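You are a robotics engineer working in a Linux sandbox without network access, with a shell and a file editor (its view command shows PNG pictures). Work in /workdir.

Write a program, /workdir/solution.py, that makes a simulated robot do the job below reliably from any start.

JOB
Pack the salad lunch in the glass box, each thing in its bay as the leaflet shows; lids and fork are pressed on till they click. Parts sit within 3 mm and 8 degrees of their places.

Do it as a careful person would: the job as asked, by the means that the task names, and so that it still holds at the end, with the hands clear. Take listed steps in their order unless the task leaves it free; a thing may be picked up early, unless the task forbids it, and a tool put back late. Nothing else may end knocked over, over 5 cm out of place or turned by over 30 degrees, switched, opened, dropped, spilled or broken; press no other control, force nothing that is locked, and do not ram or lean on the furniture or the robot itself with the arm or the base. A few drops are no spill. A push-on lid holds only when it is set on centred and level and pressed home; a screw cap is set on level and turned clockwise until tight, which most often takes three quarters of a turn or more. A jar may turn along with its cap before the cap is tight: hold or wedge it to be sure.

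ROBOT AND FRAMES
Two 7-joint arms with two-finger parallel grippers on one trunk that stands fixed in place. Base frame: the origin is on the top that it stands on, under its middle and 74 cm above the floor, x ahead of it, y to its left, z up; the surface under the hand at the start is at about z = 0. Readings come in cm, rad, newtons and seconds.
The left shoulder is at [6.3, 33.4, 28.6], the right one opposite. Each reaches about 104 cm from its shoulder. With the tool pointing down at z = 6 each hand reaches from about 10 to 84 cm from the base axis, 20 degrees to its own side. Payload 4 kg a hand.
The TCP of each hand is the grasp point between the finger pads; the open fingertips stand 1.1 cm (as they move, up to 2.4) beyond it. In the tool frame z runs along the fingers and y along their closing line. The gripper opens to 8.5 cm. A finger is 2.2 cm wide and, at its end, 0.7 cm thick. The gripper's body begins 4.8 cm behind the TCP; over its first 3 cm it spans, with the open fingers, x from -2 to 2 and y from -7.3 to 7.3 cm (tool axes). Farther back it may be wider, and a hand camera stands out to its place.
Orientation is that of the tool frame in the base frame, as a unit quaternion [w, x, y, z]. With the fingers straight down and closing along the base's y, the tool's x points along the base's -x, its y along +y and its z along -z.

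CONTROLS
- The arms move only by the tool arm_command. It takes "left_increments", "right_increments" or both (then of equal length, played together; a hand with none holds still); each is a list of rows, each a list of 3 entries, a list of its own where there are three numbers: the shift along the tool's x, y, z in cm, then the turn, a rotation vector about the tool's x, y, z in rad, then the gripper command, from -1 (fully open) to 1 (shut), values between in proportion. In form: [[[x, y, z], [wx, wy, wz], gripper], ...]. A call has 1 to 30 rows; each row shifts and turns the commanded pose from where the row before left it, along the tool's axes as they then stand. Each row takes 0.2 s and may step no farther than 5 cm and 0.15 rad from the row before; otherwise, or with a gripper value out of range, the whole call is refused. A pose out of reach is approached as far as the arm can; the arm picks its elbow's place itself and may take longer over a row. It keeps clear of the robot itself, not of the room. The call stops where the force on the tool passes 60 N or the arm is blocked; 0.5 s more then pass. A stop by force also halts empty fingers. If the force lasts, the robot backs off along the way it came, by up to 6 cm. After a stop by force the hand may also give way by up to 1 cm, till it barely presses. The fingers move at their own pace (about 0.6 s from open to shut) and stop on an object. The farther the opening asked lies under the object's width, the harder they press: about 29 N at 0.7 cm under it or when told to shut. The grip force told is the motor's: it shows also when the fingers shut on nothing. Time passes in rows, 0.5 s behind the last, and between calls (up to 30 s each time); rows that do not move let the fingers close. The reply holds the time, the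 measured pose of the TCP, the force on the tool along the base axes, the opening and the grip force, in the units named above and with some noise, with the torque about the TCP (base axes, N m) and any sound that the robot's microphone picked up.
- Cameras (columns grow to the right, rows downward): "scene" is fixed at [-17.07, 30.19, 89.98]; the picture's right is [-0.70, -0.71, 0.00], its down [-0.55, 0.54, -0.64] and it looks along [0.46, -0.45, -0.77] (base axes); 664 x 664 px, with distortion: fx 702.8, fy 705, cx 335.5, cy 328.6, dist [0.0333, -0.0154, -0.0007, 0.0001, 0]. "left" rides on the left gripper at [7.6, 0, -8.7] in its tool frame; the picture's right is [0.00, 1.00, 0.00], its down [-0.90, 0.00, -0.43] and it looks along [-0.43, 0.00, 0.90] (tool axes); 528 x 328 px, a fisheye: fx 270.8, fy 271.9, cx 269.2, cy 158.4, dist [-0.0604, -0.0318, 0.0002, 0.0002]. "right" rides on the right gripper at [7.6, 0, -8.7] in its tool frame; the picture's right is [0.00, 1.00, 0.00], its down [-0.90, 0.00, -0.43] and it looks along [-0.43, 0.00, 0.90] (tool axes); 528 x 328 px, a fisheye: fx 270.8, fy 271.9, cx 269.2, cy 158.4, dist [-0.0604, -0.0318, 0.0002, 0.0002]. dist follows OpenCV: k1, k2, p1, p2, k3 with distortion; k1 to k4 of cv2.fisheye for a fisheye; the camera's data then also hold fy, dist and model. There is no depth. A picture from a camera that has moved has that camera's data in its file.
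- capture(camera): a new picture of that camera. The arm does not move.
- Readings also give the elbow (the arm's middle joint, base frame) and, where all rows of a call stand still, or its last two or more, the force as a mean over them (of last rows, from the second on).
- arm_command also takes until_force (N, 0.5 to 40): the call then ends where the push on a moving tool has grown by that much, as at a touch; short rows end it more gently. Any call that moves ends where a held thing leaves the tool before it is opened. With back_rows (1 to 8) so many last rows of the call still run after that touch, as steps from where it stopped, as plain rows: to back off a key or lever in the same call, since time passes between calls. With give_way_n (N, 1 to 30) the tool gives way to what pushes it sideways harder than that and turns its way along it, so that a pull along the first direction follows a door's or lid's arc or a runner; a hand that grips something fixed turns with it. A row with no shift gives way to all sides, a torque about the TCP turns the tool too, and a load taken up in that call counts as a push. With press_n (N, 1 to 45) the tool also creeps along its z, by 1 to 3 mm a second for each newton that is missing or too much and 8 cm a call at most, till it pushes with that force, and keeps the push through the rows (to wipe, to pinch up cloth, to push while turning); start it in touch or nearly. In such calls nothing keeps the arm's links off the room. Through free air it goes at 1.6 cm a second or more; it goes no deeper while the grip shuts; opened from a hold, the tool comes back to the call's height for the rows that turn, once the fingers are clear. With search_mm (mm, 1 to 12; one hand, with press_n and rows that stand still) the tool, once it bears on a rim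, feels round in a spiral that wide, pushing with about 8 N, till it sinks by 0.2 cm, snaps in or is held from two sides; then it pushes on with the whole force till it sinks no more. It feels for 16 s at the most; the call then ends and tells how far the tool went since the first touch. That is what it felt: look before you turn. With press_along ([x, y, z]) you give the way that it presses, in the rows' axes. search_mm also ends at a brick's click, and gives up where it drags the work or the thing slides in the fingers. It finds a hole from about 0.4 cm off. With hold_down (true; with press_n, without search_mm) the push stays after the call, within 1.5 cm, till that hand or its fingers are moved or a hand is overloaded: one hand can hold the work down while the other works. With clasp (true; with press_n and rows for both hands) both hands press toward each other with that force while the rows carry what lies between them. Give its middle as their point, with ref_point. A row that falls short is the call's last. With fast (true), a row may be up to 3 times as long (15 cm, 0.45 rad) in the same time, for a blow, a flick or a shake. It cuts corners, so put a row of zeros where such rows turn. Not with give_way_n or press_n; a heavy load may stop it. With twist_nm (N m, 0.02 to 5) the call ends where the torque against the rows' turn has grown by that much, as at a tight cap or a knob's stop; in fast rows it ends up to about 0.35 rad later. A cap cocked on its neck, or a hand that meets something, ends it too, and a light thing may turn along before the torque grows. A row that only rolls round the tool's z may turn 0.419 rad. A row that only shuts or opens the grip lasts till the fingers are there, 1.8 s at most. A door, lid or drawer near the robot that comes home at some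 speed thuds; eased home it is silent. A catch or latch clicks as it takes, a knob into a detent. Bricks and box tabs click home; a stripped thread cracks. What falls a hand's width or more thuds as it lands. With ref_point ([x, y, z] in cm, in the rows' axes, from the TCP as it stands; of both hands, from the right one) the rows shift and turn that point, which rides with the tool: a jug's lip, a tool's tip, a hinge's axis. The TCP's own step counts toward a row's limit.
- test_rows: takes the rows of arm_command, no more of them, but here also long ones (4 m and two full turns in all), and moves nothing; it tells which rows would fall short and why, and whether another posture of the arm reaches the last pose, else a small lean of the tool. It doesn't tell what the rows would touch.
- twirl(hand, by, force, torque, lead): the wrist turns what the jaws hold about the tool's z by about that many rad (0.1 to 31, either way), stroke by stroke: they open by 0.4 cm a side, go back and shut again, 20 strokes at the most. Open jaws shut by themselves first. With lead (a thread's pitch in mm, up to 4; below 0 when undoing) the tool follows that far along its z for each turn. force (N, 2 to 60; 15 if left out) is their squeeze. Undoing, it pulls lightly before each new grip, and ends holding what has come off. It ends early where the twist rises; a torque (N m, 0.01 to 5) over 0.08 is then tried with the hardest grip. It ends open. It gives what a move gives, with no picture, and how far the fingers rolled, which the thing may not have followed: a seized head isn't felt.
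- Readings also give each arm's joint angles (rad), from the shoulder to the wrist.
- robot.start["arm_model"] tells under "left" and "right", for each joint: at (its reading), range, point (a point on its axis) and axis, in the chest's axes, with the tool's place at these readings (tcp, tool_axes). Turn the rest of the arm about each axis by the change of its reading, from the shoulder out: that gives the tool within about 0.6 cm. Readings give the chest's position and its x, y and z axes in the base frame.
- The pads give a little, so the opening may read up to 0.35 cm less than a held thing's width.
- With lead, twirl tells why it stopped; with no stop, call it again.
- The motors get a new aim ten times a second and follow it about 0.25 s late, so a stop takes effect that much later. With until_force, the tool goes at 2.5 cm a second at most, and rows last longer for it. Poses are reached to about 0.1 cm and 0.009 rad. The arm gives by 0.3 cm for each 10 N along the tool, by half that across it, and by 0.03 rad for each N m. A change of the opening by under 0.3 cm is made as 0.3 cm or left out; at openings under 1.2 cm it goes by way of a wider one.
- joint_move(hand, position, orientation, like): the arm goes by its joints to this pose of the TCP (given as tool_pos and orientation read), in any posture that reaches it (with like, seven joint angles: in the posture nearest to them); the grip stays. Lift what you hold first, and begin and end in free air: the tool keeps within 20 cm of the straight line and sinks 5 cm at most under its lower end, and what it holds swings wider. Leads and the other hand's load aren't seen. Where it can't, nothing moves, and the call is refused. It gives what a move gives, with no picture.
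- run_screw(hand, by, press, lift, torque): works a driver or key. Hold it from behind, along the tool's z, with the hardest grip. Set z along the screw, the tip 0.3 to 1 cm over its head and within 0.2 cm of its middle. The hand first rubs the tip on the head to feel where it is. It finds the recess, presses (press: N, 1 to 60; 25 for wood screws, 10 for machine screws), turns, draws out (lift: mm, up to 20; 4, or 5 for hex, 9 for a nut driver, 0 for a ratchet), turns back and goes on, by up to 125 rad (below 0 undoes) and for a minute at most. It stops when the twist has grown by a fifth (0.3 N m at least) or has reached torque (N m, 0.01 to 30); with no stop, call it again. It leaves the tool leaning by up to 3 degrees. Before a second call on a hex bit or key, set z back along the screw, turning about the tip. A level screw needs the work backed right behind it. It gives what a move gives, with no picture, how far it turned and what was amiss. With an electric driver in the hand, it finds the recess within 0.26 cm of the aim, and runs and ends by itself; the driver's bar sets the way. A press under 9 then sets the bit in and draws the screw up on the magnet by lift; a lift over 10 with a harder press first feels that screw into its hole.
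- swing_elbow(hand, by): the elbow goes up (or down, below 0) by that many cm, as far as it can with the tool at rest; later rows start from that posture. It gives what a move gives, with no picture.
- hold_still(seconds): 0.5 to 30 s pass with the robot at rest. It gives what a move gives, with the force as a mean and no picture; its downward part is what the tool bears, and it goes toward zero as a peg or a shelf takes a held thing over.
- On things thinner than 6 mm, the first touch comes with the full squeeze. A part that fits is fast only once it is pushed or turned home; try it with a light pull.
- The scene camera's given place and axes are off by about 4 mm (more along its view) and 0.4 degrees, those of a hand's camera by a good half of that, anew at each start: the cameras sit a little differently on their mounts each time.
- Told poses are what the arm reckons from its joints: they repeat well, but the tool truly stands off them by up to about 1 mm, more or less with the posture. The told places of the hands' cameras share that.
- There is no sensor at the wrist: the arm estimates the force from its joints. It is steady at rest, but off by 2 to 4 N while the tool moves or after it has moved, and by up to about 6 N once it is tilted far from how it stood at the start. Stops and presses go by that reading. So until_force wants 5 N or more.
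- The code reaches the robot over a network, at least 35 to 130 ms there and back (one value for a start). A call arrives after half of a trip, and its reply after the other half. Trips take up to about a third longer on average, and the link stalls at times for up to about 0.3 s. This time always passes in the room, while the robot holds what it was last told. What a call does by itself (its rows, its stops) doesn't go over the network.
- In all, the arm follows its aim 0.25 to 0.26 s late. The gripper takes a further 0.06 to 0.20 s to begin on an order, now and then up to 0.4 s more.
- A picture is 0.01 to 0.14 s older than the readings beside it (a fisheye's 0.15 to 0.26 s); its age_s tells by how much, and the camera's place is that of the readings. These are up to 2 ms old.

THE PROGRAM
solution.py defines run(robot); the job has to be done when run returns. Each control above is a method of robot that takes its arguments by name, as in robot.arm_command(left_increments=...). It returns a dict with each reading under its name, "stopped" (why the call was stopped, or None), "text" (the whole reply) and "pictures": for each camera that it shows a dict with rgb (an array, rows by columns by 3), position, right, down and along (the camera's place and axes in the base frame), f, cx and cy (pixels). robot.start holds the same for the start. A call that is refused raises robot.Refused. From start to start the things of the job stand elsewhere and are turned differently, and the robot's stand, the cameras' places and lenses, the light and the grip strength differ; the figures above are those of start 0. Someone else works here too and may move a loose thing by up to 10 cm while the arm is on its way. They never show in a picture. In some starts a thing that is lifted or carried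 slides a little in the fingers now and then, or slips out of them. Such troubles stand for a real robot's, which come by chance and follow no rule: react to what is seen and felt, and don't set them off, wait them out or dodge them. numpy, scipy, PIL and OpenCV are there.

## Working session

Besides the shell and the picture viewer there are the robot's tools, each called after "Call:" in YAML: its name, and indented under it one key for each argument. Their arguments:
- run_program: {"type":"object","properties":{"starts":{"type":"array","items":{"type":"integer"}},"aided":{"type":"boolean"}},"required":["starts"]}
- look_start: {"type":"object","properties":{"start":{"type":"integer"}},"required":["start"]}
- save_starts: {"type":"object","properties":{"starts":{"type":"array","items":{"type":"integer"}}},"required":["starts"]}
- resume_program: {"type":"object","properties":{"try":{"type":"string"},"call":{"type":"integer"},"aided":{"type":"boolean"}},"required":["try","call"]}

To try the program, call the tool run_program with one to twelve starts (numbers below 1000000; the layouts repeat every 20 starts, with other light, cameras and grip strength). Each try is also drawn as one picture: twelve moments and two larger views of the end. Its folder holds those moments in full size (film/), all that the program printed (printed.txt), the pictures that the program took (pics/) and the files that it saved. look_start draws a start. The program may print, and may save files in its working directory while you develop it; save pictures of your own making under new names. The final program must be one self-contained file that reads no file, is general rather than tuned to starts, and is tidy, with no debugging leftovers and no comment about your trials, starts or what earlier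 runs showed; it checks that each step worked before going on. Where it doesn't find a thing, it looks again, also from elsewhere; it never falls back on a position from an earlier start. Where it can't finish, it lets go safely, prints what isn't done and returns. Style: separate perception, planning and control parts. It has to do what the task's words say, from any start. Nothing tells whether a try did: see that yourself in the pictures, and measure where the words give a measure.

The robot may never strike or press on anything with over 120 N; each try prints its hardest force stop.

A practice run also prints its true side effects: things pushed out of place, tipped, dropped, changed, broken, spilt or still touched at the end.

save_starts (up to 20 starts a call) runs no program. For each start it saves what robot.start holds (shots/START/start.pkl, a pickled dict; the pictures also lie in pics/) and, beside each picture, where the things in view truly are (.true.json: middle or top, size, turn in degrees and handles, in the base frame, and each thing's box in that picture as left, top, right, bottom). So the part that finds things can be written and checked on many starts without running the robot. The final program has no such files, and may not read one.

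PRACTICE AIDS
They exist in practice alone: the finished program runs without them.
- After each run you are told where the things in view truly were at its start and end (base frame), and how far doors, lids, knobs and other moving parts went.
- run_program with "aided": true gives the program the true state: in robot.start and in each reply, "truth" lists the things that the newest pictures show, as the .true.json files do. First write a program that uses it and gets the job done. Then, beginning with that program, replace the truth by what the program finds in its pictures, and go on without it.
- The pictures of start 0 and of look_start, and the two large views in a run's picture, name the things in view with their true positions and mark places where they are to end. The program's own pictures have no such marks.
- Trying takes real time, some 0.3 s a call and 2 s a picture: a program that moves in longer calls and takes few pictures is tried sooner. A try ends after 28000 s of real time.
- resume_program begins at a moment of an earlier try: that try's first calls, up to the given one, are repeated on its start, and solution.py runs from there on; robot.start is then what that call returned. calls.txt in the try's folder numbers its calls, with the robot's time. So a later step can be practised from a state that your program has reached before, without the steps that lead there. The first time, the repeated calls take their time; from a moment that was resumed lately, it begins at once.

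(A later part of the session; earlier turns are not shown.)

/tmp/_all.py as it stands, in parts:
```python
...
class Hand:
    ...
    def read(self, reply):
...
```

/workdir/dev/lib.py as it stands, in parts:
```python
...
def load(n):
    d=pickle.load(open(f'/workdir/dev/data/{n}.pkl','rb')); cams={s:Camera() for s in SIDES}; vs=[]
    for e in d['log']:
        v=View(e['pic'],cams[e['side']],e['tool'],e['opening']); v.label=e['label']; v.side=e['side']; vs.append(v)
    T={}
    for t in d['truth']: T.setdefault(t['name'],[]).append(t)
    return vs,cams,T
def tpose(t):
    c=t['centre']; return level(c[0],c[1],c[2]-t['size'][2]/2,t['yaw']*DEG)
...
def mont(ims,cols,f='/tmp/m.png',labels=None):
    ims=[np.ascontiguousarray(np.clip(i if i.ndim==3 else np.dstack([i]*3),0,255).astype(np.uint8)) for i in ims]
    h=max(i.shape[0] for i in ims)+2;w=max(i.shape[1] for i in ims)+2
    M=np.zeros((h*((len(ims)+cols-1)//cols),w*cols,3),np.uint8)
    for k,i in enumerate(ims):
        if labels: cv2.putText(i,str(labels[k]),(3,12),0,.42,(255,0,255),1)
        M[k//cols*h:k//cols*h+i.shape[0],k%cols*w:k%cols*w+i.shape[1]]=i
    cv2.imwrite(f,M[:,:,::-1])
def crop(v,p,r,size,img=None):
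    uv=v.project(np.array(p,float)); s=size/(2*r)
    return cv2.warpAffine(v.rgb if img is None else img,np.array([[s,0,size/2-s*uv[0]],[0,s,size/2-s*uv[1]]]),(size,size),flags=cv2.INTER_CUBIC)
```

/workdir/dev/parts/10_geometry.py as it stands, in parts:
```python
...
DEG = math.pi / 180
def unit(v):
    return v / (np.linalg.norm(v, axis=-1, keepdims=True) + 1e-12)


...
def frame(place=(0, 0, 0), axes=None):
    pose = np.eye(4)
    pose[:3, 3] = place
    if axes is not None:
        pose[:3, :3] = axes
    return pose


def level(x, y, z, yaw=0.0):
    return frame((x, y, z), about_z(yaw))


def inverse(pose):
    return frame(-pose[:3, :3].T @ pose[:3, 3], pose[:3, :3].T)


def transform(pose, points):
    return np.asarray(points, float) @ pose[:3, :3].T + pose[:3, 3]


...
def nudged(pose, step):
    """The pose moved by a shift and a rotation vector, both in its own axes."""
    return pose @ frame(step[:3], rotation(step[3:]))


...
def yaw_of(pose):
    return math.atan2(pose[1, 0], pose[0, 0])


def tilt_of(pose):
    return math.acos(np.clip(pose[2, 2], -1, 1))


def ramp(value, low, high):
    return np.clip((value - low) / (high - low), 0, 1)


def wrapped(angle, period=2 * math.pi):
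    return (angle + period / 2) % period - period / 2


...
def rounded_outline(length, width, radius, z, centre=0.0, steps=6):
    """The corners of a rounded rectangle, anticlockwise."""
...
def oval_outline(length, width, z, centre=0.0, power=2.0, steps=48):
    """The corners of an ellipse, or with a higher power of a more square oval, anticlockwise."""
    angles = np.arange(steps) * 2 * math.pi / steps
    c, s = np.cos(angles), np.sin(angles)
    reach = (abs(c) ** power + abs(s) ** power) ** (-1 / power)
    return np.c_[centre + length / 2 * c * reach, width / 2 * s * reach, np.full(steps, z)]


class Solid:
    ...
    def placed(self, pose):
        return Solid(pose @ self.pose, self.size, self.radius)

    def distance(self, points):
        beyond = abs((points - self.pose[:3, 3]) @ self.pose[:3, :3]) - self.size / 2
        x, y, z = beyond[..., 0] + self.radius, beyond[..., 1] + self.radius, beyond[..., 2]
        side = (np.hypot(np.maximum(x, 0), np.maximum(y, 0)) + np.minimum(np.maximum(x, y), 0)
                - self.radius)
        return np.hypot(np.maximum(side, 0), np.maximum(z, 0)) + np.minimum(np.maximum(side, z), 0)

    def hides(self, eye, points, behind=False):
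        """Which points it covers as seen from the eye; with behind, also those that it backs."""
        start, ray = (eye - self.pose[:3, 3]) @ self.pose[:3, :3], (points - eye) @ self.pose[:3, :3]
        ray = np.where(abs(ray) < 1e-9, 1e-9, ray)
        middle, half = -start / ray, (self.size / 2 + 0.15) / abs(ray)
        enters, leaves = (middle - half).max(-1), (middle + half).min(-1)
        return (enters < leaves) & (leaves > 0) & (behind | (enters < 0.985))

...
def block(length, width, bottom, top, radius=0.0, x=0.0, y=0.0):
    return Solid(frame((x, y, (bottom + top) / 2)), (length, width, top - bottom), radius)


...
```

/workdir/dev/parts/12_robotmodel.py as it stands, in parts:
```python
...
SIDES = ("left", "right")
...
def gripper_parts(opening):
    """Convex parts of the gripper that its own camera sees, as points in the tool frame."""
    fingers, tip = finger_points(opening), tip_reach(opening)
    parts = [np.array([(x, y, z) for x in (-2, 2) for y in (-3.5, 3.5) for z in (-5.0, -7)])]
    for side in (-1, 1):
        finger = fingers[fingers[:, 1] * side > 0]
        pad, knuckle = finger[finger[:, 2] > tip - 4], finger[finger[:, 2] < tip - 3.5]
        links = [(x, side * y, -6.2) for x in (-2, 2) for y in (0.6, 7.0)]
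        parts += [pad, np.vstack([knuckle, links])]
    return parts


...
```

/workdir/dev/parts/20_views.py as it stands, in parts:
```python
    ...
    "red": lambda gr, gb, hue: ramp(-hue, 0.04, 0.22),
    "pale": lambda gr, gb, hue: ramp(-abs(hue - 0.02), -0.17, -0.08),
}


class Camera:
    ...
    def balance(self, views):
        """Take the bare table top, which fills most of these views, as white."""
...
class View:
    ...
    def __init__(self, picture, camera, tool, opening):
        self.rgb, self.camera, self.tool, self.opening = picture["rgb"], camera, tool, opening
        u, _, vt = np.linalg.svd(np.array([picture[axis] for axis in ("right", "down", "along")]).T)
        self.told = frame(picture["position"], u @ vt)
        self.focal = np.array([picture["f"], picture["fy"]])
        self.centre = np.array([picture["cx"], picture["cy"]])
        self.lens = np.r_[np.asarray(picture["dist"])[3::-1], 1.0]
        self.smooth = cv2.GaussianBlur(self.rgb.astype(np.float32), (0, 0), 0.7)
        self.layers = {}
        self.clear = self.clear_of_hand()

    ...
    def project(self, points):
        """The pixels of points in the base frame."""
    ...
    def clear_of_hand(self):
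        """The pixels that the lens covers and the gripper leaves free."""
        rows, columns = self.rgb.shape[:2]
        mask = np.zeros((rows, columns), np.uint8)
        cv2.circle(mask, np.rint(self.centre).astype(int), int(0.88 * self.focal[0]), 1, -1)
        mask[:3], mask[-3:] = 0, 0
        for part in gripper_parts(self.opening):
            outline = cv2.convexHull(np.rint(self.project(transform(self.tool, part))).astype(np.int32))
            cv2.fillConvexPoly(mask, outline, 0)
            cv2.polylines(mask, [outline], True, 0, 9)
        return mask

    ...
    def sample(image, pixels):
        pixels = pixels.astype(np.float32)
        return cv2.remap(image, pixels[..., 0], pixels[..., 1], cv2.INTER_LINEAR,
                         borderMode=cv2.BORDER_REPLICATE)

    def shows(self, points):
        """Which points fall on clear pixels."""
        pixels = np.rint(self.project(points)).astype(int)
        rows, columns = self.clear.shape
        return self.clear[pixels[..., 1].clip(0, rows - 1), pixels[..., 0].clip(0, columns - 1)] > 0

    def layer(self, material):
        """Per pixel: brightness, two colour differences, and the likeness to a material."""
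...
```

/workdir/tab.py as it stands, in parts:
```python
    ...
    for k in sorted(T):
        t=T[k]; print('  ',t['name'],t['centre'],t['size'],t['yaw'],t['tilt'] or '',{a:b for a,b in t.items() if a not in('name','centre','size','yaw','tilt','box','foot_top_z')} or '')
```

View /tmp/m.png

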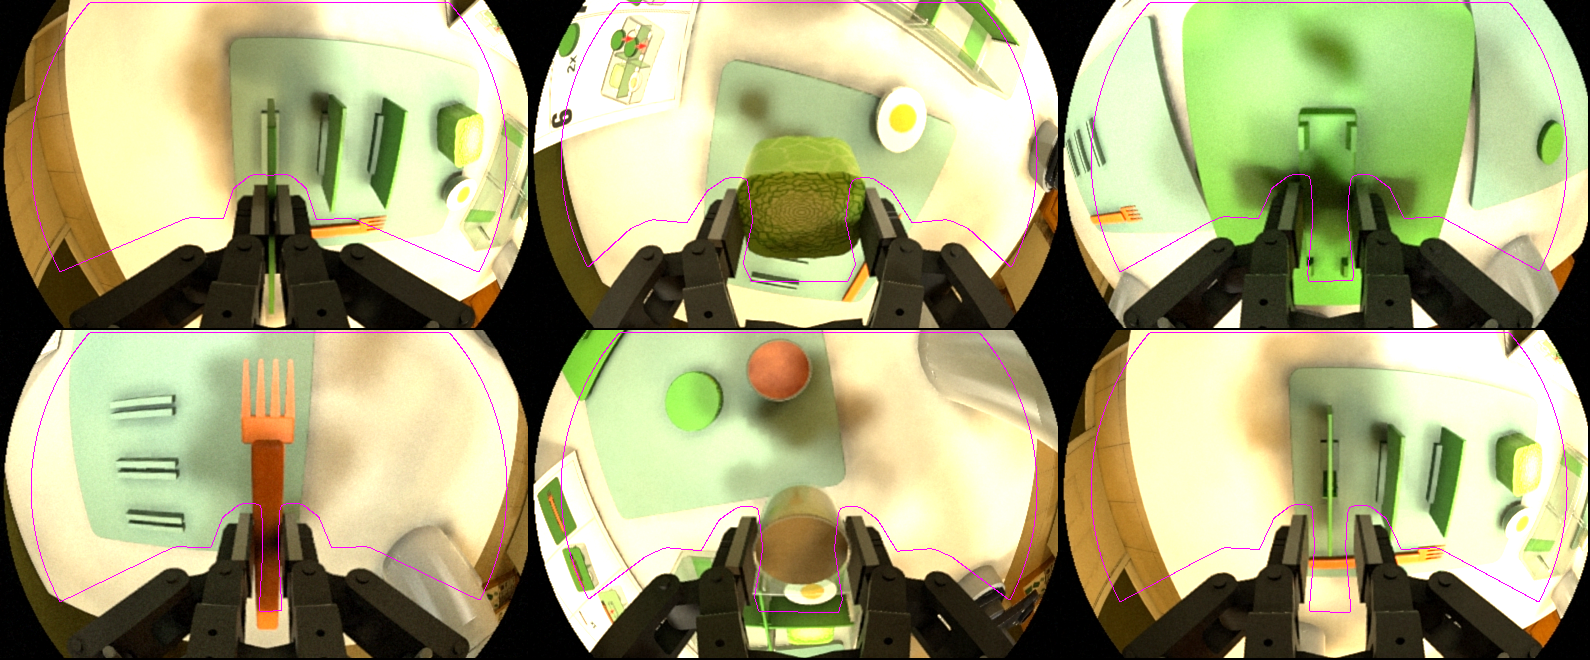

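```bash
cd /workdir/dev && python3 - <<'EOF'
p='parts/12_robotmodel.py'; s=open(p).read()
s=s.replace("for z in (-5.0, -7)])]","for z in (-6.1, -7)])]")
s=s.replace("links = [(x, side * y, -6.2) for x in (-2, 2) for y in (0.6, 7.0)]","links = [(x, side * y, -6.2) for x in (-2, 2) for y in (1.0, 7.0)]")
open(p,'w').write(s)
p='parts/20_views.py'; s=open(p).read()
s=s.replace("True, 0, 9)","True, 0, 5)")
open(p,'w').write(s)
EOF
cat > parts/14_things.py <<'EOF'


# =============================================================================================
# The things of the job
# =============================================================================================

# A patch is a convex part that shows in one material. A face is a flat patch seen from above only.
Patch = namedtuple("Patch", "material corners is_face", defaults=[False])


class Kind:
    """The looks and the bulk of a kind of thing. After a turn by period it looks nearly the same."""

    def __init__(self, name, size, period, patches, solids):
        self.name, self.size, self.period = name, np.array(size, float), period
        self.patches, self.solids = patches, solids
        self.middle = np.array([0, 0, size[2] / 2])
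        self.hull = np.vstack([patch.corners for patch in patches])


def slab(length, width, radius, bottom, top, centre=0.0):
    return np.vstack([rounded_outline(length, width, radius, z, centre) for z in (bottom, top)])


def make_box():
    strips = [Patch("green", rounded_outline(2.36, 10.4, 0, 0.1, side * 7.65), True) for side in (-1, 1)]
    walls = [block(20, 0.4, 0, 6.3, y=side * 6.5) for side in (-1, 1)]
    walls += [block(0.4, 13.4, 0, 6.3, x=side * 9.8) for side in (-1, 1)]
    return Kind("glass box", (20, 13.4, 6.3), math.pi, strips, walls + [block(20, 13.4, 0, BOX_FLOOR)])


def make_board(length, width):
    return Kind("board", (length, width, BOARD_TOP), math.pi,
                [Patch("board", slab(length, width, 1.2, 0, BOARD_TOP))],
                [block(length, width, 0, BOARD_TOP, 1.2)])


def make_divider(name, length, extra=()):
    return Kind(name, (length, 0.3, 4.8), math.pi, [Patch("green", slab(length, 0.3, 0, 0, 4.8))],
                [block(length, 0.3, 0, 4.8), *extra])


def make_lettuce():
    rings = [oval_outline(5.5 * scale, 5.0 * scale, z, power=3.5)
             for z, scale in ((0, 0.9), (0.8, 1.0), (3.0, 1.0), (3.8, 0.9))]
    return Kind("lettuce", (5.5, 5.0, 3.8), math.pi, [Patch("leaf", np.vstack(rings))],
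                [block(5.5, 5.0, 0, 3.8, 1.5)])


def make_egg():
    face = oval_outline(5.5, 4.3, 2.2)
    bowl = [oval_outline(5.5 * scale, 4.3 * scale, z) for z, scale in ((0, 0.5), (0.6, 0.75), (1.4, 0.95))]
    patches = [Patch("yolk", oval_outline(2.5, 2.4, 2.2, -0.22), True), Patch("pale", face, True)]
    kind = Kind("egg", (5.5, 4.3, 2.2), math.pi, patches, [block(5.5, 4.3, 0, 2.2, 2.1)])
    kind.hull = np.vstack([face, *bowl])
    return kind


def make_pot(name, material):
    rim, foot = oval_outline(4.2, 4.2, 3.4), oval_outline(3.7, 3.7, 0.1)
    return Kind(name, (4.3, 4.3, 3.4), 0.0, [Patch(material, rim, True), Patch(material, np.vstack([rim, foot]))],
                [block(4.3, 4.3, 0, 3.4, 2.15)])


BOX_FLOOR, BOARD_TOP = 0.7, 1.2
BOX = make_box()
BOARDS = [make_board(30, 25), make_board(28, 23)]
LONG_DIVIDER = make_divider("long divider", 12.3, [block(1.0, 1.1, 0, 4.8)])
SHORT_DIVIDER = make_divider("short divider", 9.2)
LETTUCE, EGG = make_lettuce(), make_egg()
DRESSING, BACON = make_pot("dressing pot", "pale"), make_pot("bacon pot", "red")
POT_LID = Kind("pot lid", (5, 5, 1.1), 0.0,
               [Patch("green", np.vstack([oval_outline(5, 5, z) for z in (0, 1.1)]))],
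               [block(5, 5, 0, 1.1, 2.5)])
BOX_LID = Kind("box lid", (20.4, 13.8, 2.7), math.pi, [Patch("green", slab(20.4, 13.8, 1.2, 0, 1.0))],
               [block(20.4, 13.8, 0, 1.0, 1.2), block(9, 2.4, 1.0, 2.0)]
               + [block(1.2, 2.4, 2.0, 2.7, x=side * 3.9) for side in (-1, 1)])
FORK = Kind("fork", (16, 2.2, 0.9), 2 * math.pi,
            [Patch("red", slab(12.5, 1.4, 0, 0, 0.9, -1.75)), Patch("red", slab(3.5, 2.2, 0, 0.2, 0.6, 6.25))],
            [block(12.5, 1.4, 0, 0.9, x=-1.75), block(3.5, 2.2, 0, 0.9, x=6.25)])
EOF
cat > parts/22_fit.py <<'EOF'


# =============================================================================================
# Perception: fitting a thing's outline to the edges in pictures
# =============================================================================================

PROFILE_STEP = 0.5
Edges = namedtuple("Edges", "points slopes offsets strengths")
Fit = namedtuple("Fit", "pose score count")
Cover = namedtuple("Cover", "solid material")


def outline(patch, pose, view):
    """Points round a patch as a view sees it, each with its pixel and the outward direction there."""
    camera, corners = view.pose, transform(pose, patch.corners)
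    local = (corners - camera[:3, 3]) @ camera[:3, :3]
    turned_away = patch.is_face and unit(camera[:3, 3] - corners[0]) @ pose[:3, 2] < 0.2
    if turned_away or local[:, 2].min() < 1:
        return None
    order = cv2.convexHull((local[:, :2] / local[:, 2:]).astype(np.float32), returnPoints=False)[:, 0]
    ring = corners[np.append(order, order[0])]
    lengths = np.linalg.norm(np.diff(view.project(ring), axis=0), axis=1)
    shares = np.r_[0, np.cumsum(lengths ** 0.8)]
    count = int(np.clip(lengths.sum() / 3.5, 16, 100))
    at = np.interp((np.arange(count) + 0.5) / count * shares[-1], shares, np.arange(len(ring)))
    index = at.astype(int)
    along = ring[index + 1] - ring[index]
    points = ring[index] + (at - index)[:, None] * along
    pixels, *moved = view.project(points + 0.01 * np.vstack([np.zeros(3), np.eye(3)])[:, None])
    jacobian = (np.stack(moved, -1) - pixels[..., None]) / 0.01
    tangents = unit(np.einsum("nij,nj->ni", jacobian, unit(along)))
    normals = np.c_[tangents[:, 1], -tangents[:, 0]]
    return points, pixels, normals, np.einsum("ni,nij->nj", normals, jacobian)


def find_edges(patch, pose, view, covers, reach):
    """For the points in sight on a patch's outline, the best edge within so many pixels."""
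    found = outline(patch, pose, view)
    if found is None:
        return None
    visible, eye = view.shows(found[0]), view.eye
    for cover in covers:
        visible &= ~cover.solid.hides(eye, found[0], behind=cover.material == patch.material)
    if not visible.any():
        return None
    points, pixels, normals, slopes = (values[visible] for values in found)
    steps = np.arange(-reach - 2, reach + 2.1, PROFILE_STEP)
    profiles = view.sample(view.layer(patch.material), pixels[:, None] + steps[:, None] * normals[:, None])
    change = np.linalg.norm(profiles[:, 5:-3, :3] - profiles[:, 3:-5, :3], axis=-1)
    contrast = change / (profiles[:, :, 0].mean(1, keepdims=True) + 10)
    inside, outside = profiles[:, :-8, 3], profiles[:, 8:, 3]
    if patch.material == "pale":
        gate = inside
    else:
        gate = ramp(np.maximum(inside, profiles[:, 2:-6, 3]) - outside, 0.08, 0.4)
    steps, rows = steps[4:-4], np.arange(len(points))
    peaks = (change[:, 1:-1] >= change[:, :-2]) & (change[:, 1:-1] >= change[:, 2:])
    strength = (ramp(contrast, 0.012, 0.05) * gate)[:, 1:-1] * peaks
    merit = strength * np.sqrt(contrast[:, 1:-1]) * np.exp(-0.7 * (steps[1:-1] / reach) ** 2)
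    best = merit.argmax(1)
    before, peak, after = (change[rows, best + k] for k in range(3))
    fine = np.clip(0.5 * (before - after) / (before - 2 * peak + after - 1e-9), -1, 1)
    return Edges(points, slopes, steps[best + 1] + fine * PROFILE_STEP, strength[rows, best])


def edges_of(patches, pose, view, covers, reach):
    found = [find_edges(patch, pose, view, covers, reach) for patch in patches]
    return [edges for edges in found if edges is not None]


def sensitivity(edges, pivot):
    """How many pixels each edge point moves for a small shift and turn in the pivot's axes."""
    turning = np.cross(edges.points - pivot[:3, 3], edges.slopes)
    return np.hstack([edges.slopes @ pivot[:3, :3], turning @ pivot[:3, :3]])


def robust_step(matrix, offsets, strengths, so_far, spread, reach):
    """The step that best meets the edges, ignoring stray ones, while the sum keeps near the spread."""
    prior, step = np.diag((0.6 / np.asarray(spread)) ** 2), np.zeros(len(so_far))
    for scale in np.array([4.0, 2.0, 1.0, 1.0]) * max(0.5, reach / 5):
        weighted = matrix.T * (strengths / (1 + ((matrix @ step - offsets) / scale) ** 2))
        step = np.linalg.solve(weighted @ matrix + prior, weighted @ offsets - prior @ so_far)
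    return step


def covers_near(covers, kind, pose, views):
    """The covers that lie near a line of sight to a thing."""
    middle, radius = transform(pose, kind.middle), np.linalg.norm(kind.size) / 2 + 4
    sight = np.vstack([middle + np.arange(-9, 40, 3)[:, None] * unit(view.eye - middle) for view in views])
    return [cover for cover in covers if cover.solid.distance(sight).min() < radius]


def fit(kind, pose, views, covers, spread, reaches=(7, 5, 3, 2, 2), pivot=None):
    """Move a thing onto its edges. The spread tells how far it may go along the pivot's axes."""
    pivot = frame(transform(pose, kind.middle)) if pivot is None else pivot
    relative, total = inverse(pivot) @ pose, np.zeros(6)
    for reach in reaches:
        found = [edges for view in views for edges in edges_of(kind.patches, pose, view, covers, reach)]
        if not found:
            return Fit(pose, 0.0, 0)
        edges = Edges(*map(np.concatenate, zip(*found)))
        matrix = sensitivity(edges, frame(transform(pivot, total[:3]), pivot[:3, :3]))
        step = robust_step(matrix, edges.offsets, edges.strengths, total, spread, reach)
        total += step
        pose = nudged(pivot, total) @ relative
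    met = edges.strengths * np.exp(-((matrix @ step - edges.offsets) / 1.1) ** 2)
    return Fit(pose, float(met.sum() / (len(met) + 4)), len(met))


def calibrate(camera, box_pose, views, covers):
    """Find how a camera sits on its mount from views all round the box. Returns the box's fit."""
    pivot, total = box_pose, np.zeros(12)
    spread = np.r_[2, 2, 0.1, 0.002, 0.002, 0.1, [0.25] * 3, [0.004] * 3]
    for reach in (9, 7, 5, 3, 2, 2):
        box_pose, camera.offset = nudged(pivot, total[:6]), total[6:].copy()
        found = [(edges, view) for view in views for edges in edges_of(BOX.patches, box_pose, view, covers, reach)]
        matrix = np.vstack([np.hstack([sensitivity(edges, box_pose), -sensitivity(edges, view.pose)])
                            for edges, view in found])
        edges = Edges(*map(np.concatenate, zip(*(edges for edges, _ in found))))
        total += robust_step(matrix, edges.offsets, edges.strengths, total, spread, reach)
    camera.offset = total[6:].copy()
    return fit(BOX, nudged(pivot, total[:6]), views, covers, spread[:6], (2,))
EOF
cat >> lib.py <<'EOF'
KIND={'glass lunch box':BOX,'long divider':LONG_DIVIDER,'short divider':SHORT_DIVIDER,'lettuce chunk':LETTUCE,'boiled egg half':EGG,'dressing pot':DRESSING,'bacon pot':BACON,'pot lid':POT_LID,'lunch box lid':BOX_LID,'travel fork':FORK}
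def ready(n,cal=True):
    vs,cams,T=load(n); T['_box']={}
    for s in SIDES:
        cams[s].balance([v for v in vs if v.side==s and v.label=='survey'])
        if cal: T['_box'][s]=calibrate(cams[s],tpose(T['glass lunch box'][0]),[v for v in vs if v.side==s and v.label=='box'],[])
    return vs,cams,T
def tcovers(T,me):
    return [Cover(s.placed(tpose(t)),KIND[k].patches[0].material) for k in KIND if k!='glass lunch box' for t in T[k] if t is not me for s in KIND[k].solids]
def draw(v,kind,pose,r=None,size=240,covers=(),gain=1):
    mid=transform(pose,kind.middle); uv=v.project(mid)
    if r is None: r=1.25*abs(v.project(transform(pose,kind.hull))-uv).max()
    im=np.clip(crop(v,mid,r,size)*float(gain),0,255).astype(np.uint8); s=size/(2*r)
    for p in kind.patches:
        e=find_edges(p,pose,v,covers,2)
        if e is None: continue
        for q,o,w in zip(v.project(e.points),e.offsets,e.strengths):
            x,y=((q-uv)*s+size/2).round().astype(int); g=w*math.exp(-(o/1.1)**2)
            cv2.circle(im,(x,y),1,(0,0,255) if g>.5 else (255,0,0),-1)
    return im
EOF
cat > t4.py <<'EOF'
from lib import *
for n in range(20):
    t0=time.time(); vs,cams,T=ready(n); tp=tpose(T['glass lunch box'][0])
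    print(n,*[f"{s[0]} {cams[s].offset[:3].round(2)} {(cams[s].offset[3:]*1000).round(0)} d {(T['_box'][s].pose[:3,3]-tp[:3,3]).round(2)} {wrapped(yaw_of(T['_box'][s].pose)-yaw_of(tp))/DEG:.1f} sc {T['_box'][s].score:.2f} |" for s in SIDES],round(time.time()-t0,1))
EOF
python3 t4.py
```

```text
0 l [-0.13  0.07  0.12] [-2.  4.  3.] d [0.02 0.05 0.  ] -0.2 sc 0.87 | r [ 0.08 -0.05 -0.28] [-6.  2.  1.] d [ 0.09  0.09 -0.02] -0.6 sc 0.80 | 0.2
1 l [ 0.05  0.21 -0.28] [-7.  1.  1.] d [ 0.07 -0.03 -0.06] -0.2 sc 0.85 | r [-0.18 -0.09 -0.61] [-2.  3.  2.] d [-0.07  0.1  -0.07] -0.2 sc 0.88 | 0.3
2 l [ 0.1  -0.08 -0.42] [-1.  3.  1.] d [ 0.09  0.01 -0.04] -0.0 sc 0.92 | r [0.07 0.01 0.07] [-2.  2.  1.] d [ 0.05 -0.02  0.01] 0.1 sc 0.90 | 0.2
3 l [ 0.13  0.05 -0.38] [-5.  2.  1.] d [-0.01  0.02 -0.06] -0.3 sc 0.89 | r [ 0.17 -0.17 -0.18] [-2.  3.  1.] d [-0.07 -0.   -0.  ] -0.1 sc 0.86 | 0.2
4 l [ 0.14  0.   -0.55] [-4.  2.  1.] d [ 0.02 -0.06 -0.08] 0.3 sc 0.87 | r [ 0.19 -0.22  0.19] [-2.  1. -0.] d [ 0.01 -0.13  0.04] 0.5 sc 0.86 | 0.2
5 l [ 0.07 -0.04 -0.4 ] [-6. -0. -0.] d [-0.02 -0.05 -0.05] 0.2 sc 0.86 | r [-0.03 -0.06  0.53] [-5.  2.  1.] d [ 0.03 -0.02  0.08] 0.2 sc 0.87 | 0.2
6 l [-0.22  0.03 -0.09] [-5.  0.  1.] d [-0.09 -0.01 -0.01] -0.5 sc 0.93 | r [-0.17  0.05 -0.14] [-6.  2.  2.] d [-0.02  0.   -0.03] -0.3 sc 0.88 | 0.2
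7 l [ 0.14 -0.12 -0.25] [-5.  2.  1.] d [-0.06 -0.04 -0.02] 0.3 sc 0.89 | r [0.16 0.09 0.24] [-2.  3.  1.] d [-0.02  0.12  0.03] 0.3 sc 0.88 | 0.2
8 l [-0.03 -0.27 -0.44] [-5.  2.  1.] d [-0.03  0.07 -0.04] -0.2 sc 0.86 | r [ 0.22 -0.18 -0.18] [-6.  3.  1.] d [-0.05  0.05 -0.01] -0.1 sc 0.80 | 0.2
9 l [-0.18 -0.03 -0.08] [-5.  1.  1.] d [-0.02 -0.09 -0.01] 0.2 sc 0.86 | r [0.04 0.18 0.11] [-6.  1.  0.] d [ 0.01  0.06 -0.  ] 0.3 sc 0.88 | 0.2
10 l [-0.11  0.19 -0.1 ] [-1.  0.  1.] d [-0.06 -0.06 -0.03] -0.0 sc 0.89 | r [-0.06  0.15 -0.32] [-4.  4.  4.] d [ 0.05  0.01 -0.06] 0.0 sc 0.88 | 0.2
11 l [-0.09  0.17  0.06] [-4.  0.  1.] d [ 0.06 -0.01 -0.01] 0.3 sc 0.90 | r [ 0.02 -0.01 -0.34] [-2.  1.  1.] d [ 0.11  0.06 -0.05] 0.3 sc 0.89 | 0.2
12 l [0.14 0.09 0.18] [-5.  6.  4.] d [-0.02  0.    0.02] 0.4 sc 0.87 | r [ 0.16 -0.37 -0.64] [-4.  4.  2.] d [-0.11 -0.01 -0.06] -0.0 sc 0.82 | 0.2
13 l [-0.06 -0.2  -0.07] [-3.  0. -0.] d [0.06 0.01 0.  ] -0.5 sc 0.86 | r [-0.07  0.05 -0.74] [-3.  1.  1.] d [ 0.07  0.12 -0.11] -0.6 sc 0.88 | 0.2
14 l [ 0.1  -0.04 -0.6 ] [-4.  1.  0.] d [-0.13 -0.01 -0.08] -0.4 sc 0.91 | r [-0.22  0.12 -0.18] [-3.  1.  2.] d [-0.08 -0.11 -0.03] -0.2 sc 0.89 | 0.2
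15 l [0.17 0.22 0.1 ] [-4.  2.  1.] d [-0.07 -0.   -0.01] 0.2 sc 0.91 | r [ 0.16  0.02 -0.18] [-4.  1.  1.] d [-0.15 -0.22 -0.01] -0.4 sc 0.78 | 0.2
16 l [-0.   -0.1   0.28] [-7.  1.  1.] d [-0.1  -0.14  0.05] 0.5 sc 0.88 | r [-0.06 -0.13  0.11] [-4.  0.  0.] d [ 0.   -0.05  0.03] 0.3 sc 0.88 | 0.2
17 l [ 0.21  0.12 -0.11] [-9.  3.  1.] d [ 0.02  0.16 -0.03] -0.2 sc 0.93 | r [-0.14 -0.04 -0.35] [-3.  3.  2.] d [ 0.13  0.05 -0.04] -0.1 sc 0.90 | 0.2
18 l [ 0.1  -0.01  0.08] [-6.  4.  2.] d [-0.09  0.01  0.01] -0.2 sc 0.88 | r [ 0.05 -0.01  0.24] [-8.  1.  0.] d [-0.05 -0.1   0.03] -0.2 sc 0.88 | 0.2
19 l [ 0.09 -0.02 -0.72] [-4.  2.  1.] d [ 0.05  0.04 -0.1 ] 0.7 sc 0.86 | r [-0.02 -0.14 -0.2 ] [-5. -0.  0.] d [-0.01  0.05 -0.02] 0.6 sc 0.87 | 0.2
```

```bash
cd /workdir/dev && sed -i 's/self.centre = np.array(\[picture\["cx"\], picture\["cy"\]\])/self.centre = np.array([picture["cx"], picture["cy"]]) - 0.5/' parts/20_views.py && cat > t5.py <<'EOF'
from lib import *
import lib
D=[ready(n,False) for n in range(20)]
def resid(kind,pose,views,covers=()):
    f=[e for v in views for e in edges_of(kind.patches,pose,v,covers,2)]
    e=Edges(*map(np.concatenate,zip(*f))); ok=e.strengths>.5
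    return np.log1p((e.offsets[ok]/.5)**2).mean()
def cost(q,verbose=False):
    BOX.patches=[Patch("green", rounded_outline(q[1], q[2], 0, q[3], side * q[0]), True) for side in (-1, 1)]
    c=[];O=[];Z=[]
    for vs,cams,T in D:
        for s in SIDES:
            V=[v for v in vs if v.side==s and v.label=='box']; f=calibrate(cams[s],tpose(T['glass lunch box'][0]),V,[])
            c.append(resid(BOX,f.pose,V)); O.append(cams[s].offset); Z.append(f.pose[2,3])
    if verbose: print(np.round(q,3),'cost',np.mean(c).round(4),'off',np.mean(O,0)*[1,1,1,1e3,1e3,1e3],'sd',np.std(O,0)*[1,1,1,1e3,1e3,1e3],'z',np.mean(Z).round(3))
    return np.mean(c)
def descend(cost,q,idx,h=.05,rounds=2):
    q=np.array(q,float)
    for r in range(rounds):
        for i in idx:
            e=np.zeros(len(q)); e[i]=h; a,b,c=cost(q-e),cost(q),cost(q+e)
            q[i]+=h*(np.clip(.5*(a-c)/(a-2*b+c),-2.5,2.5) if a-2*b+c>0 else 2*np.sign(a-c))
        cost(q,True)
    return q
if __name__=='__main__':
    q=descend(cost,[7.65,2.36,10.4,.1],[1,2],rounds=2)
    for sc in (.985,.992,1,1.008): cost(q*[sc,sc,sc,1],True)
EOF
time python3 t5.py
```

```text
[ 7.65   2.406 10.448  0.1  ] cost 0.1673 off [-0.005  0.    -0.184 -2.108  1.016  0.722] sd [0.127 0.135 0.296 1.871 1.456 0.988] z 0.024
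[ 7.65   2.403 10.446  0.1  ] cost 0.1657 off [-0.006  0.    -0.183 -2.104  1.054  0.745] sd [0.127 0.134 0.296 1.882 1.456 0.965] z 0.024
[ 7.535  2.367 10.29   0.1  ] cost 0.1665 off [-0.005 -0.039  0.193 -2.003  1.041  0.737] sd [0.126 0.134 0.292 1.86  1.48  1.013] z 0.079
[ 7.589  2.384 10.363  0.1  ] cost 0.1662 off [-0.005 -0.021  0.017 -2.074  1.031  0.728] sd [0.126 0.133 0.294 1.853 1.463 0.978] z 0.053
[ 7.65   2.403 10.446  0.1  ] cost 0.1657 off [-0.006  0.    -0.183 -2.104  1.054  0.745] sd [0.127 0.134 0.296 1.882 1.456 0.965] z 0.024
[ 7.711  2.422 10.53   0.1  ] cost 0.1674 off [-0.005  0.021 -0.383 -2.165  1.024  0.727] sd [0.128 0.137 0.298 1.857 1.455 0.977] z -0.005
real	0m36.982s
user	0m34.416s
sys	0m2.752s
```

```bash
cd /workdir/dev && sed -i 's/rounded_outline(2.36, 10.4, 0, 0.1, side \* 7.65)/rounded_outline(2.4, 10.4, 0, 0.15, side * 7.6)/' parts/14_things.py && cat > t6.py <<'EOF'
from lib import *
D=[ready(n) for n in range(20)]
FREE=np.r_[1,1,1,.3,.3,.3]
def cases(name,tilted=False):
    for n,(vs,cams,T) in enumerate(D):
        V=[v for v in vs if v.label==name]
        for k in range(0,len(V),2):
            pair=V[k:k+2]; t=min(T[name],key=lambda t:sum(np.linalg.norm(v.project(np.array(t['centre']))-[269,118]) for v in pair))
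            if bool(t['tilt']>0)==tilted: yield n,pair,t,tcovers(T,t)
def report(name,ims=None,kind=None):
    kind=kind or KIND[name]; E=[]
    for n,pair,t,cov in cases(name):
        tp=tpose(t); f=fit(kind,tp,pair,covers_near(cov,kind,tp,pair),FREE)
        E.append(np.r_[transform(f.pose,kind.middle)-t['centre'],tilt_of(f.pose)/DEG,wrapped(yaw_of(f.pose)-yaw_of(tp))/DEG*(kind.period>0),f.score])
        if ims is not None and n in(3,12): ims+= [draw(v,kind,f.pose,covers=cov) for v in pair]
    E=np.array(E); print(f'{name:16s} mean',E.mean(0).round(2),'sd',E.std(0).round(2),'max',abs(E).max(0).round(2),'min score',E[:,5].min().round(2))
if __name__=='__main__':
    ims=[]
    for name in list(KIND)[1:]: report(name,ims)
    mont(ims,7)
EOF
time python3 t6.py
```

```text
long divider     mean [-0.02 -0.    0.07  0.53 -0.08  0.73] sd [0.05 0.03 0.07 0.31 0.27 0.03] max [0.11 0.07 0.24 1.37 0.55 0.79] min score 0.68
short divider    mean [-0.   -0.    0.05  0.87  0.16  0.7 ] sd [0.06 0.06 0.07 1.03 0.5  0.07] max [0.13 0.18 0.19 3.5  1.22 0.78] min score 0.56
lettuce chunk    mean [ 0.1  -0.04  0.55  8.81  0.23  0.49] sd [0.07 0.11 0.06 2.25 1.27 0.03] max [ 0.24  0.19  0.68 12.75  2.61  0.53] min score 0.43
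boiled egg half  mean [-0.03 -0.    0.11  1.71 -0.18  0.87] sd [0.04 0.04 0.04 0.68 1.08 0.03] max [0.1  0.12 0.18 3.81 1.88 0.91] min score 0.78
dressing pot     mean [ 0.02  0.03 -0.35  5.9   0.    0.67] sd [0.06 0.1  0.07 1.29 0.   0.03] max [0.15 0.18 0.53 9.86 0.   0.73] min score 0.59
bacon pot        mean [ 0.08  0.03 -0.34  6.62  0.    0.58] sd [0.08 0.08 0.05 1.04 0.   0.03] max [0.22 0.2  0.42 7.98 0.   0.62] min score 0.52
pot lid          mean [-0.02 -0.02 -0.03  4.69  0.    0.79] sd [0.06 0.07 0.07 1.38 0.   0.05] max [0.14 0.19 0.16 7.59 0.   0.86] min score 0.68
lunch box lid    mean [-0.04  0.   -0.09  0.62 -0.15  0.87] sd [0.07 0.09 0.05 0.23 0.35 0.03] max [0.2  0.16 0.22 1.03 0.81 0.91] min score 0.8
travel fork      mean [-0.08 -0.03 -0.15 13.39  0.13  0.61] sd [0.07 0.05 0.12 5.09 0.39 0.04] max [ 0.2   0.11  0.42 20.24  0.85  0.7 ] min score 0.5
real	0m11.061s
user	0m7.366s
sys	0m3.796s
```

View /tmp/m.png

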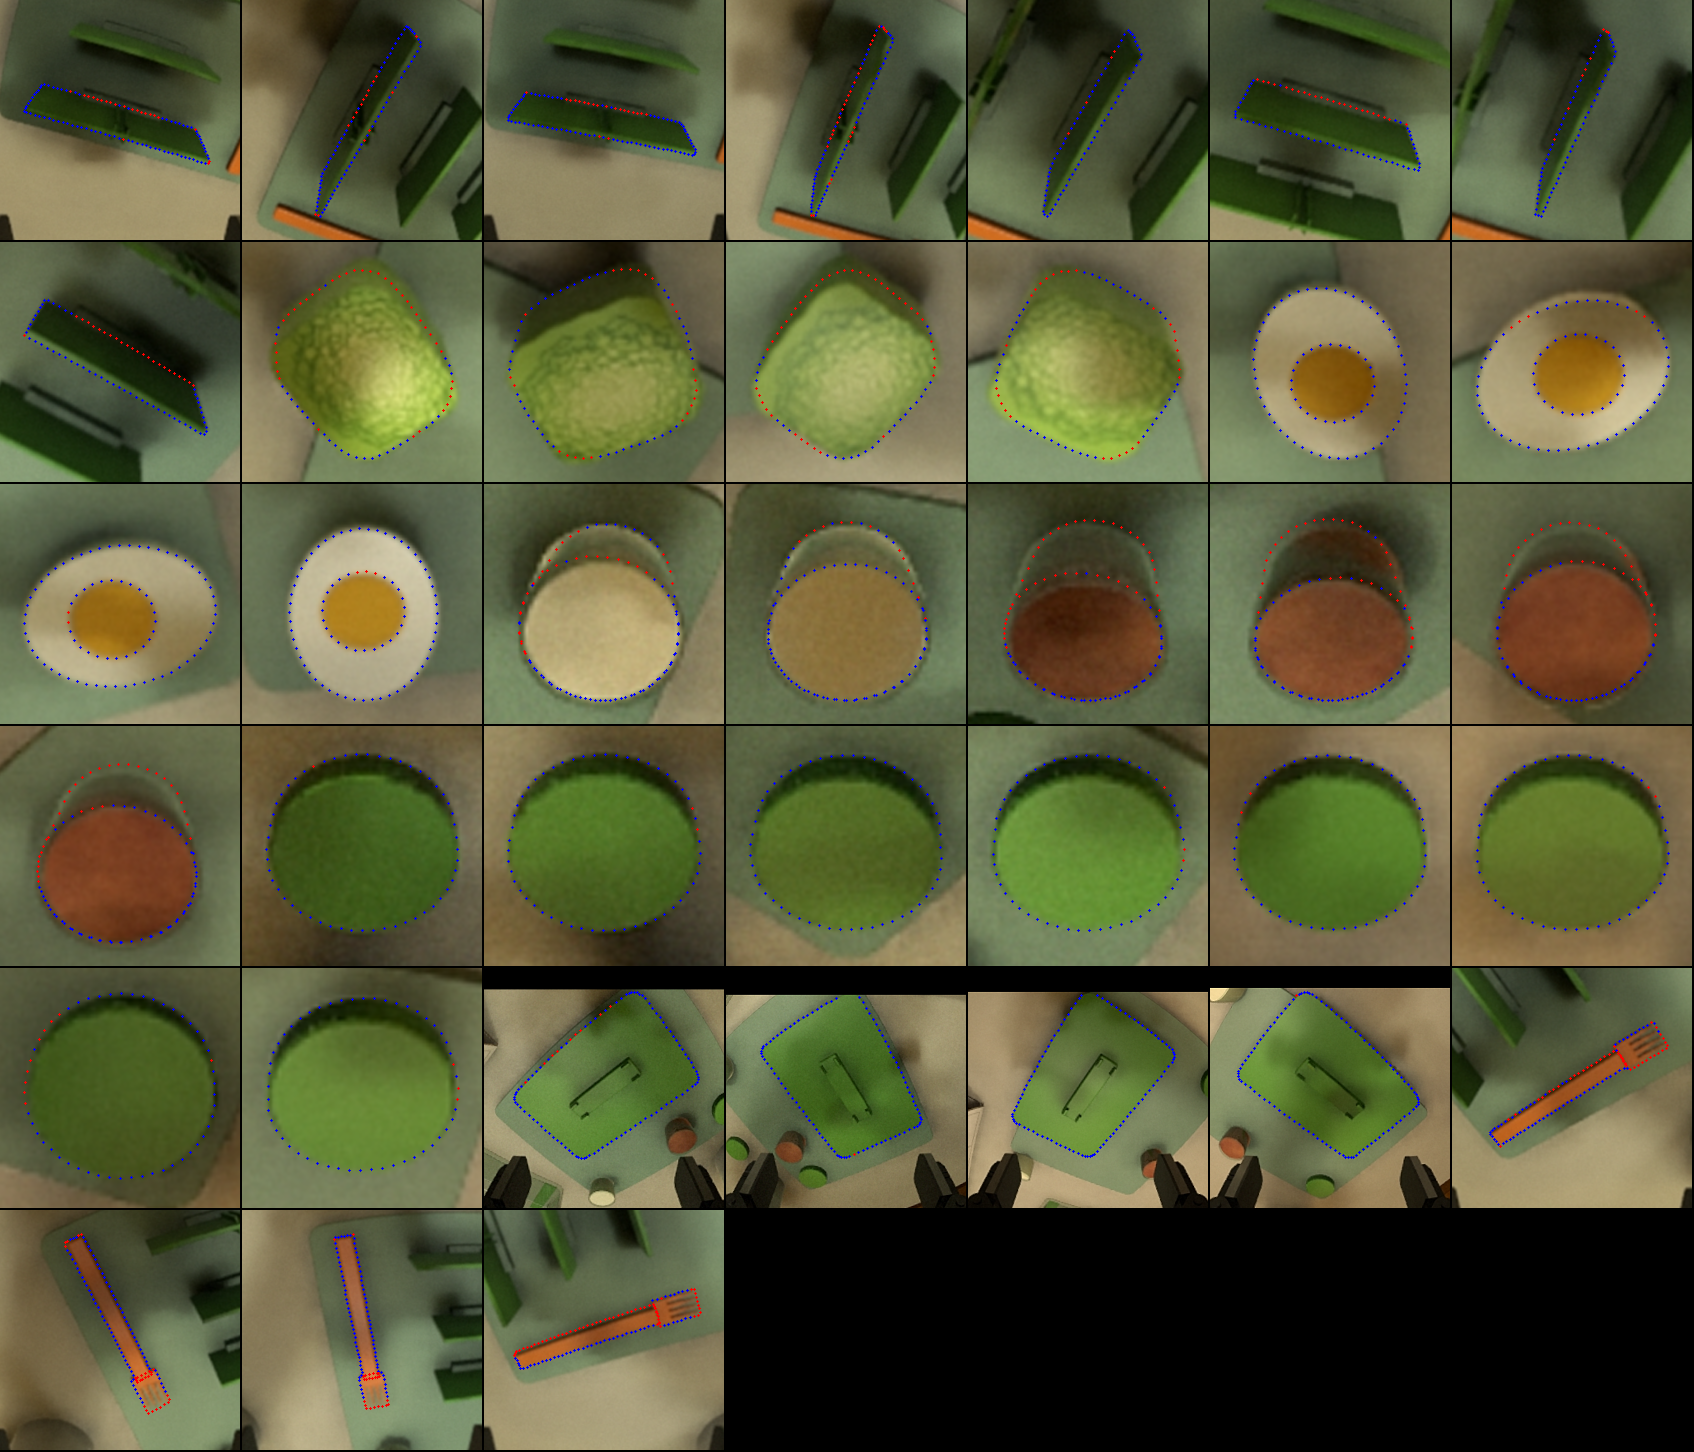

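```bash
cd /workdir/dev && python3 - <<'EOF'
p='parts/20_views.py'; s=open(p).read()
s=s.replace('''-0.17, -0.08),
}''','''-0.17, -0.08),
    "glass": lambda gr, gb, hue: np.ones_like(hue),
}''')
open(p,'w').write(s)
p='parts/22_fit.py'; s=open(p).read()
s=s.replace('if patch.material == "pale":','if patch.material in ("pale", "glass"):')
open(p,'w').write(s)
EOF
cat > t7.py <<'EOF'
from t6 import *
LEV=np.r_[.5,.5,.03,1e-3,1e-3,.2]
def optimise(names,make,q,idx,h=.06,rounds=3):
    C=[(name,pair,t,covers_near(cov,KIND[name],tpose(t),pair)) for name in names for n,pair,t,cov in cases(name)]
    P=[level(*t['centre'][:2],1.2 if t['foot_top_z'][0]>.6 else 0,t['yaw']*DEG) for _,_,t,_ in C]
    def cost(q,verbose=False):
        c=[]
        for k,(name,pair,t,cov) in enumerate(C):
            kind=KIND[name]; kind.patches=make(q,name); f=fit(kind,P[k],pair,cov,LEV,(3,2)); c.append(-f.score)
        if verbose: print(names[0],np.round(q,2).tolist(),np.mean(c).round(3))
        return np.mean(c)
    q=np.array(q,float)
    for r in range(rounds):
        for i in idx:
            e=np.zeros(len(q)); e[i]=h*(1.5 if r==0 else 1); a,b,c=cost(q-e),cost(q),cost(q+e)
            q[i]+=e[i]*(np.clip(.5*(a-c)/(a-2*b+c),-2.5,2.5) if a-2*b+c>0 else 2*np.sign(a-c))
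    cost(q,True)
    for n in names: report(n)
    return q
def circ(r,z): return oval_outline(2*r,2*r,z)
M={
'pot':(['dressing pot','bacon pot'],lambda q,n:[Patch('pale' if n[0]=='d' else 'red',circ(q[0],q[1]),True),Patch('glass',np.vstack([circ(q[2],q[3]),circ(q[4],q[5])]))],[2,3.1,2.1,3.3,1.85,0.1],range(6)),
'let':(['lettuce chunk'],lambda q,n:[Patch('leaf',np.vstack([rounded_outline(q[0]-2*i,q[1]-2*i,q[2],z) for i,z in((q[3],0),(0,q[4]),(0,q[5]),(q[6],3.8))]))],[5.5,5,1.3,.1,.5,3.5,.1],range(7)),
'plid':(['pot lid'],lambda q,n:[Patch('green',np.vstack([circ(q[0],q[1]),circ(q[2],q[3])]))],[2.5,0.05,2.45,1.1],range(4)),
'lid':(['lunch box lid'],lambda q,n:[Patch('green',slab(q[0],q[1],q[2],q[3],q[4]))],[20.4,13.8,1.2,.3,.9],range(5)),
'fork':(['travel fork'],lambda q,n:[Patch('red',slab(q[0]-q[1],q[2],0,q[3],q[4],(q[0]+q[1])/2)),Patch('red',slab(q[5]-q[0],q[6],0,q[7],q[8],(q[5]+q[0])/2))],[4.5,-8,1.4,.1,.8,8,2.2,.1,.4],range(9)),
'egg':(['boiled egg half'],lambda q,n:[Patch('yolk',oval_outline(q[0],q[1],q[2],q[3]),True),Patch('pale',oval_outline(q[4],q[5],q[6],0,q[7]),True)],[2.5,2.4,2.25,-.22,5.5,4.3,2.2,2],range(8)),
'div':(['long divider'],lambda q,n:[Patch('green',slab(q[0],q[1],0,q[2],q[3]))],[12.3,.3,0,4.8],range(4)),
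}
if __name__=='__main__':
    for k in sys.argv[1:]: optimise(*M[k])
EOF
export OMP_NUM_THREADS=1 OPENBLAS_NUM_THREADS=1; (python3 t7.py pot plid lid > /tmp/a.txt & python3 t7.py let fork egg div > /tmp/b.txt; wait); cat /tmp/a.txt /tmp/b.txt
```

```text
dressing pot [1.99, 3.29, 1.96, 3.34, 2.04, 0.32] -0.802
dressing pot     mean [ 0.03 -0.01 -0.05  0.61  0.    0.84] sd [0.06 0.07 0.05 0.88 0.   0.03] max [0.14 0.17 0.13 3.82 0.   0.87] min score 0.74
bacon pot        mean [ 0.   -0.   -0.06  0.71  0.    0.77] sd [0.06 0.07 0.05 0.78 0.   0.05] max [0.13 0.12 0.18 3.78 0.   0.85] min score 0.67
pot lid [2.44, 0.03, 2.47, 1.1] -0.873
pot lid          mean [ 0.    0.   -0.03  0.94  0.    0.88] sd [0.06 0.06 0.06 0.57 0.   0.04] max [0.12 0.13 0.15 3.23 0.   0.93] min score 0.79
lunch box lid [20.36, 13.75, 1.28, 0.75, 0.96] -0.927
lunch box lid    mean [-0.   -0.   -0.    0.17 -0.13  0.93] sd [0.07 0.08 0.05 0.1  0.34 0.02] max [0.14 0.14 0.13 0.43 0.86 0.95] min score 0.88bash:  2656 Killed                     python3 t7.py let fork egg div > /tmp/b.txt
```

```bash
cd /workdir/dev && free -m | head -2; cat /sys/fs/cgroup/memory.max 2>/dev/null; python3 - <<'EOF'
s=open('lib.py').read()
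s=s.replace("    return vs,cams,T\ndef tcovers","    for v in vs: v.layers={}\n    if keep: vs=[v for v in vs if v.label in keep]\n    return vs,cams,T\ndef tcovers").replace("def ready(n,cal=True):","def ready(n,cal=True,keep=None):")
open('lib.py','w').write(s)
s=open('t6.py').read()
s=s.replace("D=[ready(n) for n in range(20)]","D=[ready(n,keep=list(KIND)[1:]) for n in range(20)]")
s=s.replace("    E=np.array(E);","    for vs,_,_ in D:\n        for v in vs: v.layers={}\n    E=np.array(E);")
open('t6.py','w').write(s)
EOF
export OMP_NUM_THREADS=1 OPENBLAS_NUM_THREADS=1; time python3 t7.py let fork egg div
cat > t8.py <<'EOF'
from lib import *
ims=[]
for n,name in((4,'dressing pot'),(14,'dressing pot'),(11,'bacon pot'),(4,'bacon pot')):
    vs,cams,T=ready(n); t=T[name][0]
    for v in vs:
        if v.label==name or (v.label in('box',) and v.shows(np.array([t['centre']]))[0]):
            d=np.linalg.norm(v.eye-t['centre']); c=crop(v,t['centre'],950/d,220).astype(float); ims.append(c*200/np.percentile(c,97))
            if len(ims)%7==0: break
    while len(ims)%7: ims.append(np.zeros((10,10,3)))
mont(ims,7)
EOF
python3 t8.py
```

```text
               total        used        free      shared  buff/cache   available
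Mem:            3984         351        3569          13         283        3633
lettuce chunk [5.56, 4.92, 1.2, 0.05, 0.54, 3.27, 0.06] -0.737
lettuce chunk    mean [-0.01 -0.02  0.08  0.99  0.41  0.75] sd [0.04 0.05 0.05 0.28 0.4  0.03] max [0.08 0.16 0.16 1.35 1.3  0.79] min score 0.72
travel fork [4.46, -7.83, 1.22, 0.17, 0.91, 8.0, 2.17, 0.11, 0.36] -0.703
travel fork      mean [-0.02  0.06  0.03  4.92 -0.05  0.73] sd [0.06 0.05 0.11 2.77 0.32 0.03] max [0.18 0.17 0.23 9.9  0.61 0.78] min score 0.66
boiled egg half [2.44, 2.43, 2.24, -0.2, 5.56, 4.36, 2.23, 1.99] -0.902
boiled egg half  mean [-0.02 -0.01  0.06  0.6  -0.2   0.91] sd [0.04 0.04 0.04 0.55 0.76 0.03] max [0.09 0.13 0.12 2.25 2.16 0.95] min score 0.82
long divider [12.31, 0.29, 0.3, 4.85] -0.758
long divider     mean [-0.02 -0.02 -0.    0.19 -0.07  0.76] sd [0.05 0.03 0.06 0.11 0.26 0.02] max [0.11 0.08 0.14 0.56 0.57 0.8 ] min score 0.7
real	0m22.372s
user	0m21.093s
sys	0m1.164s
```

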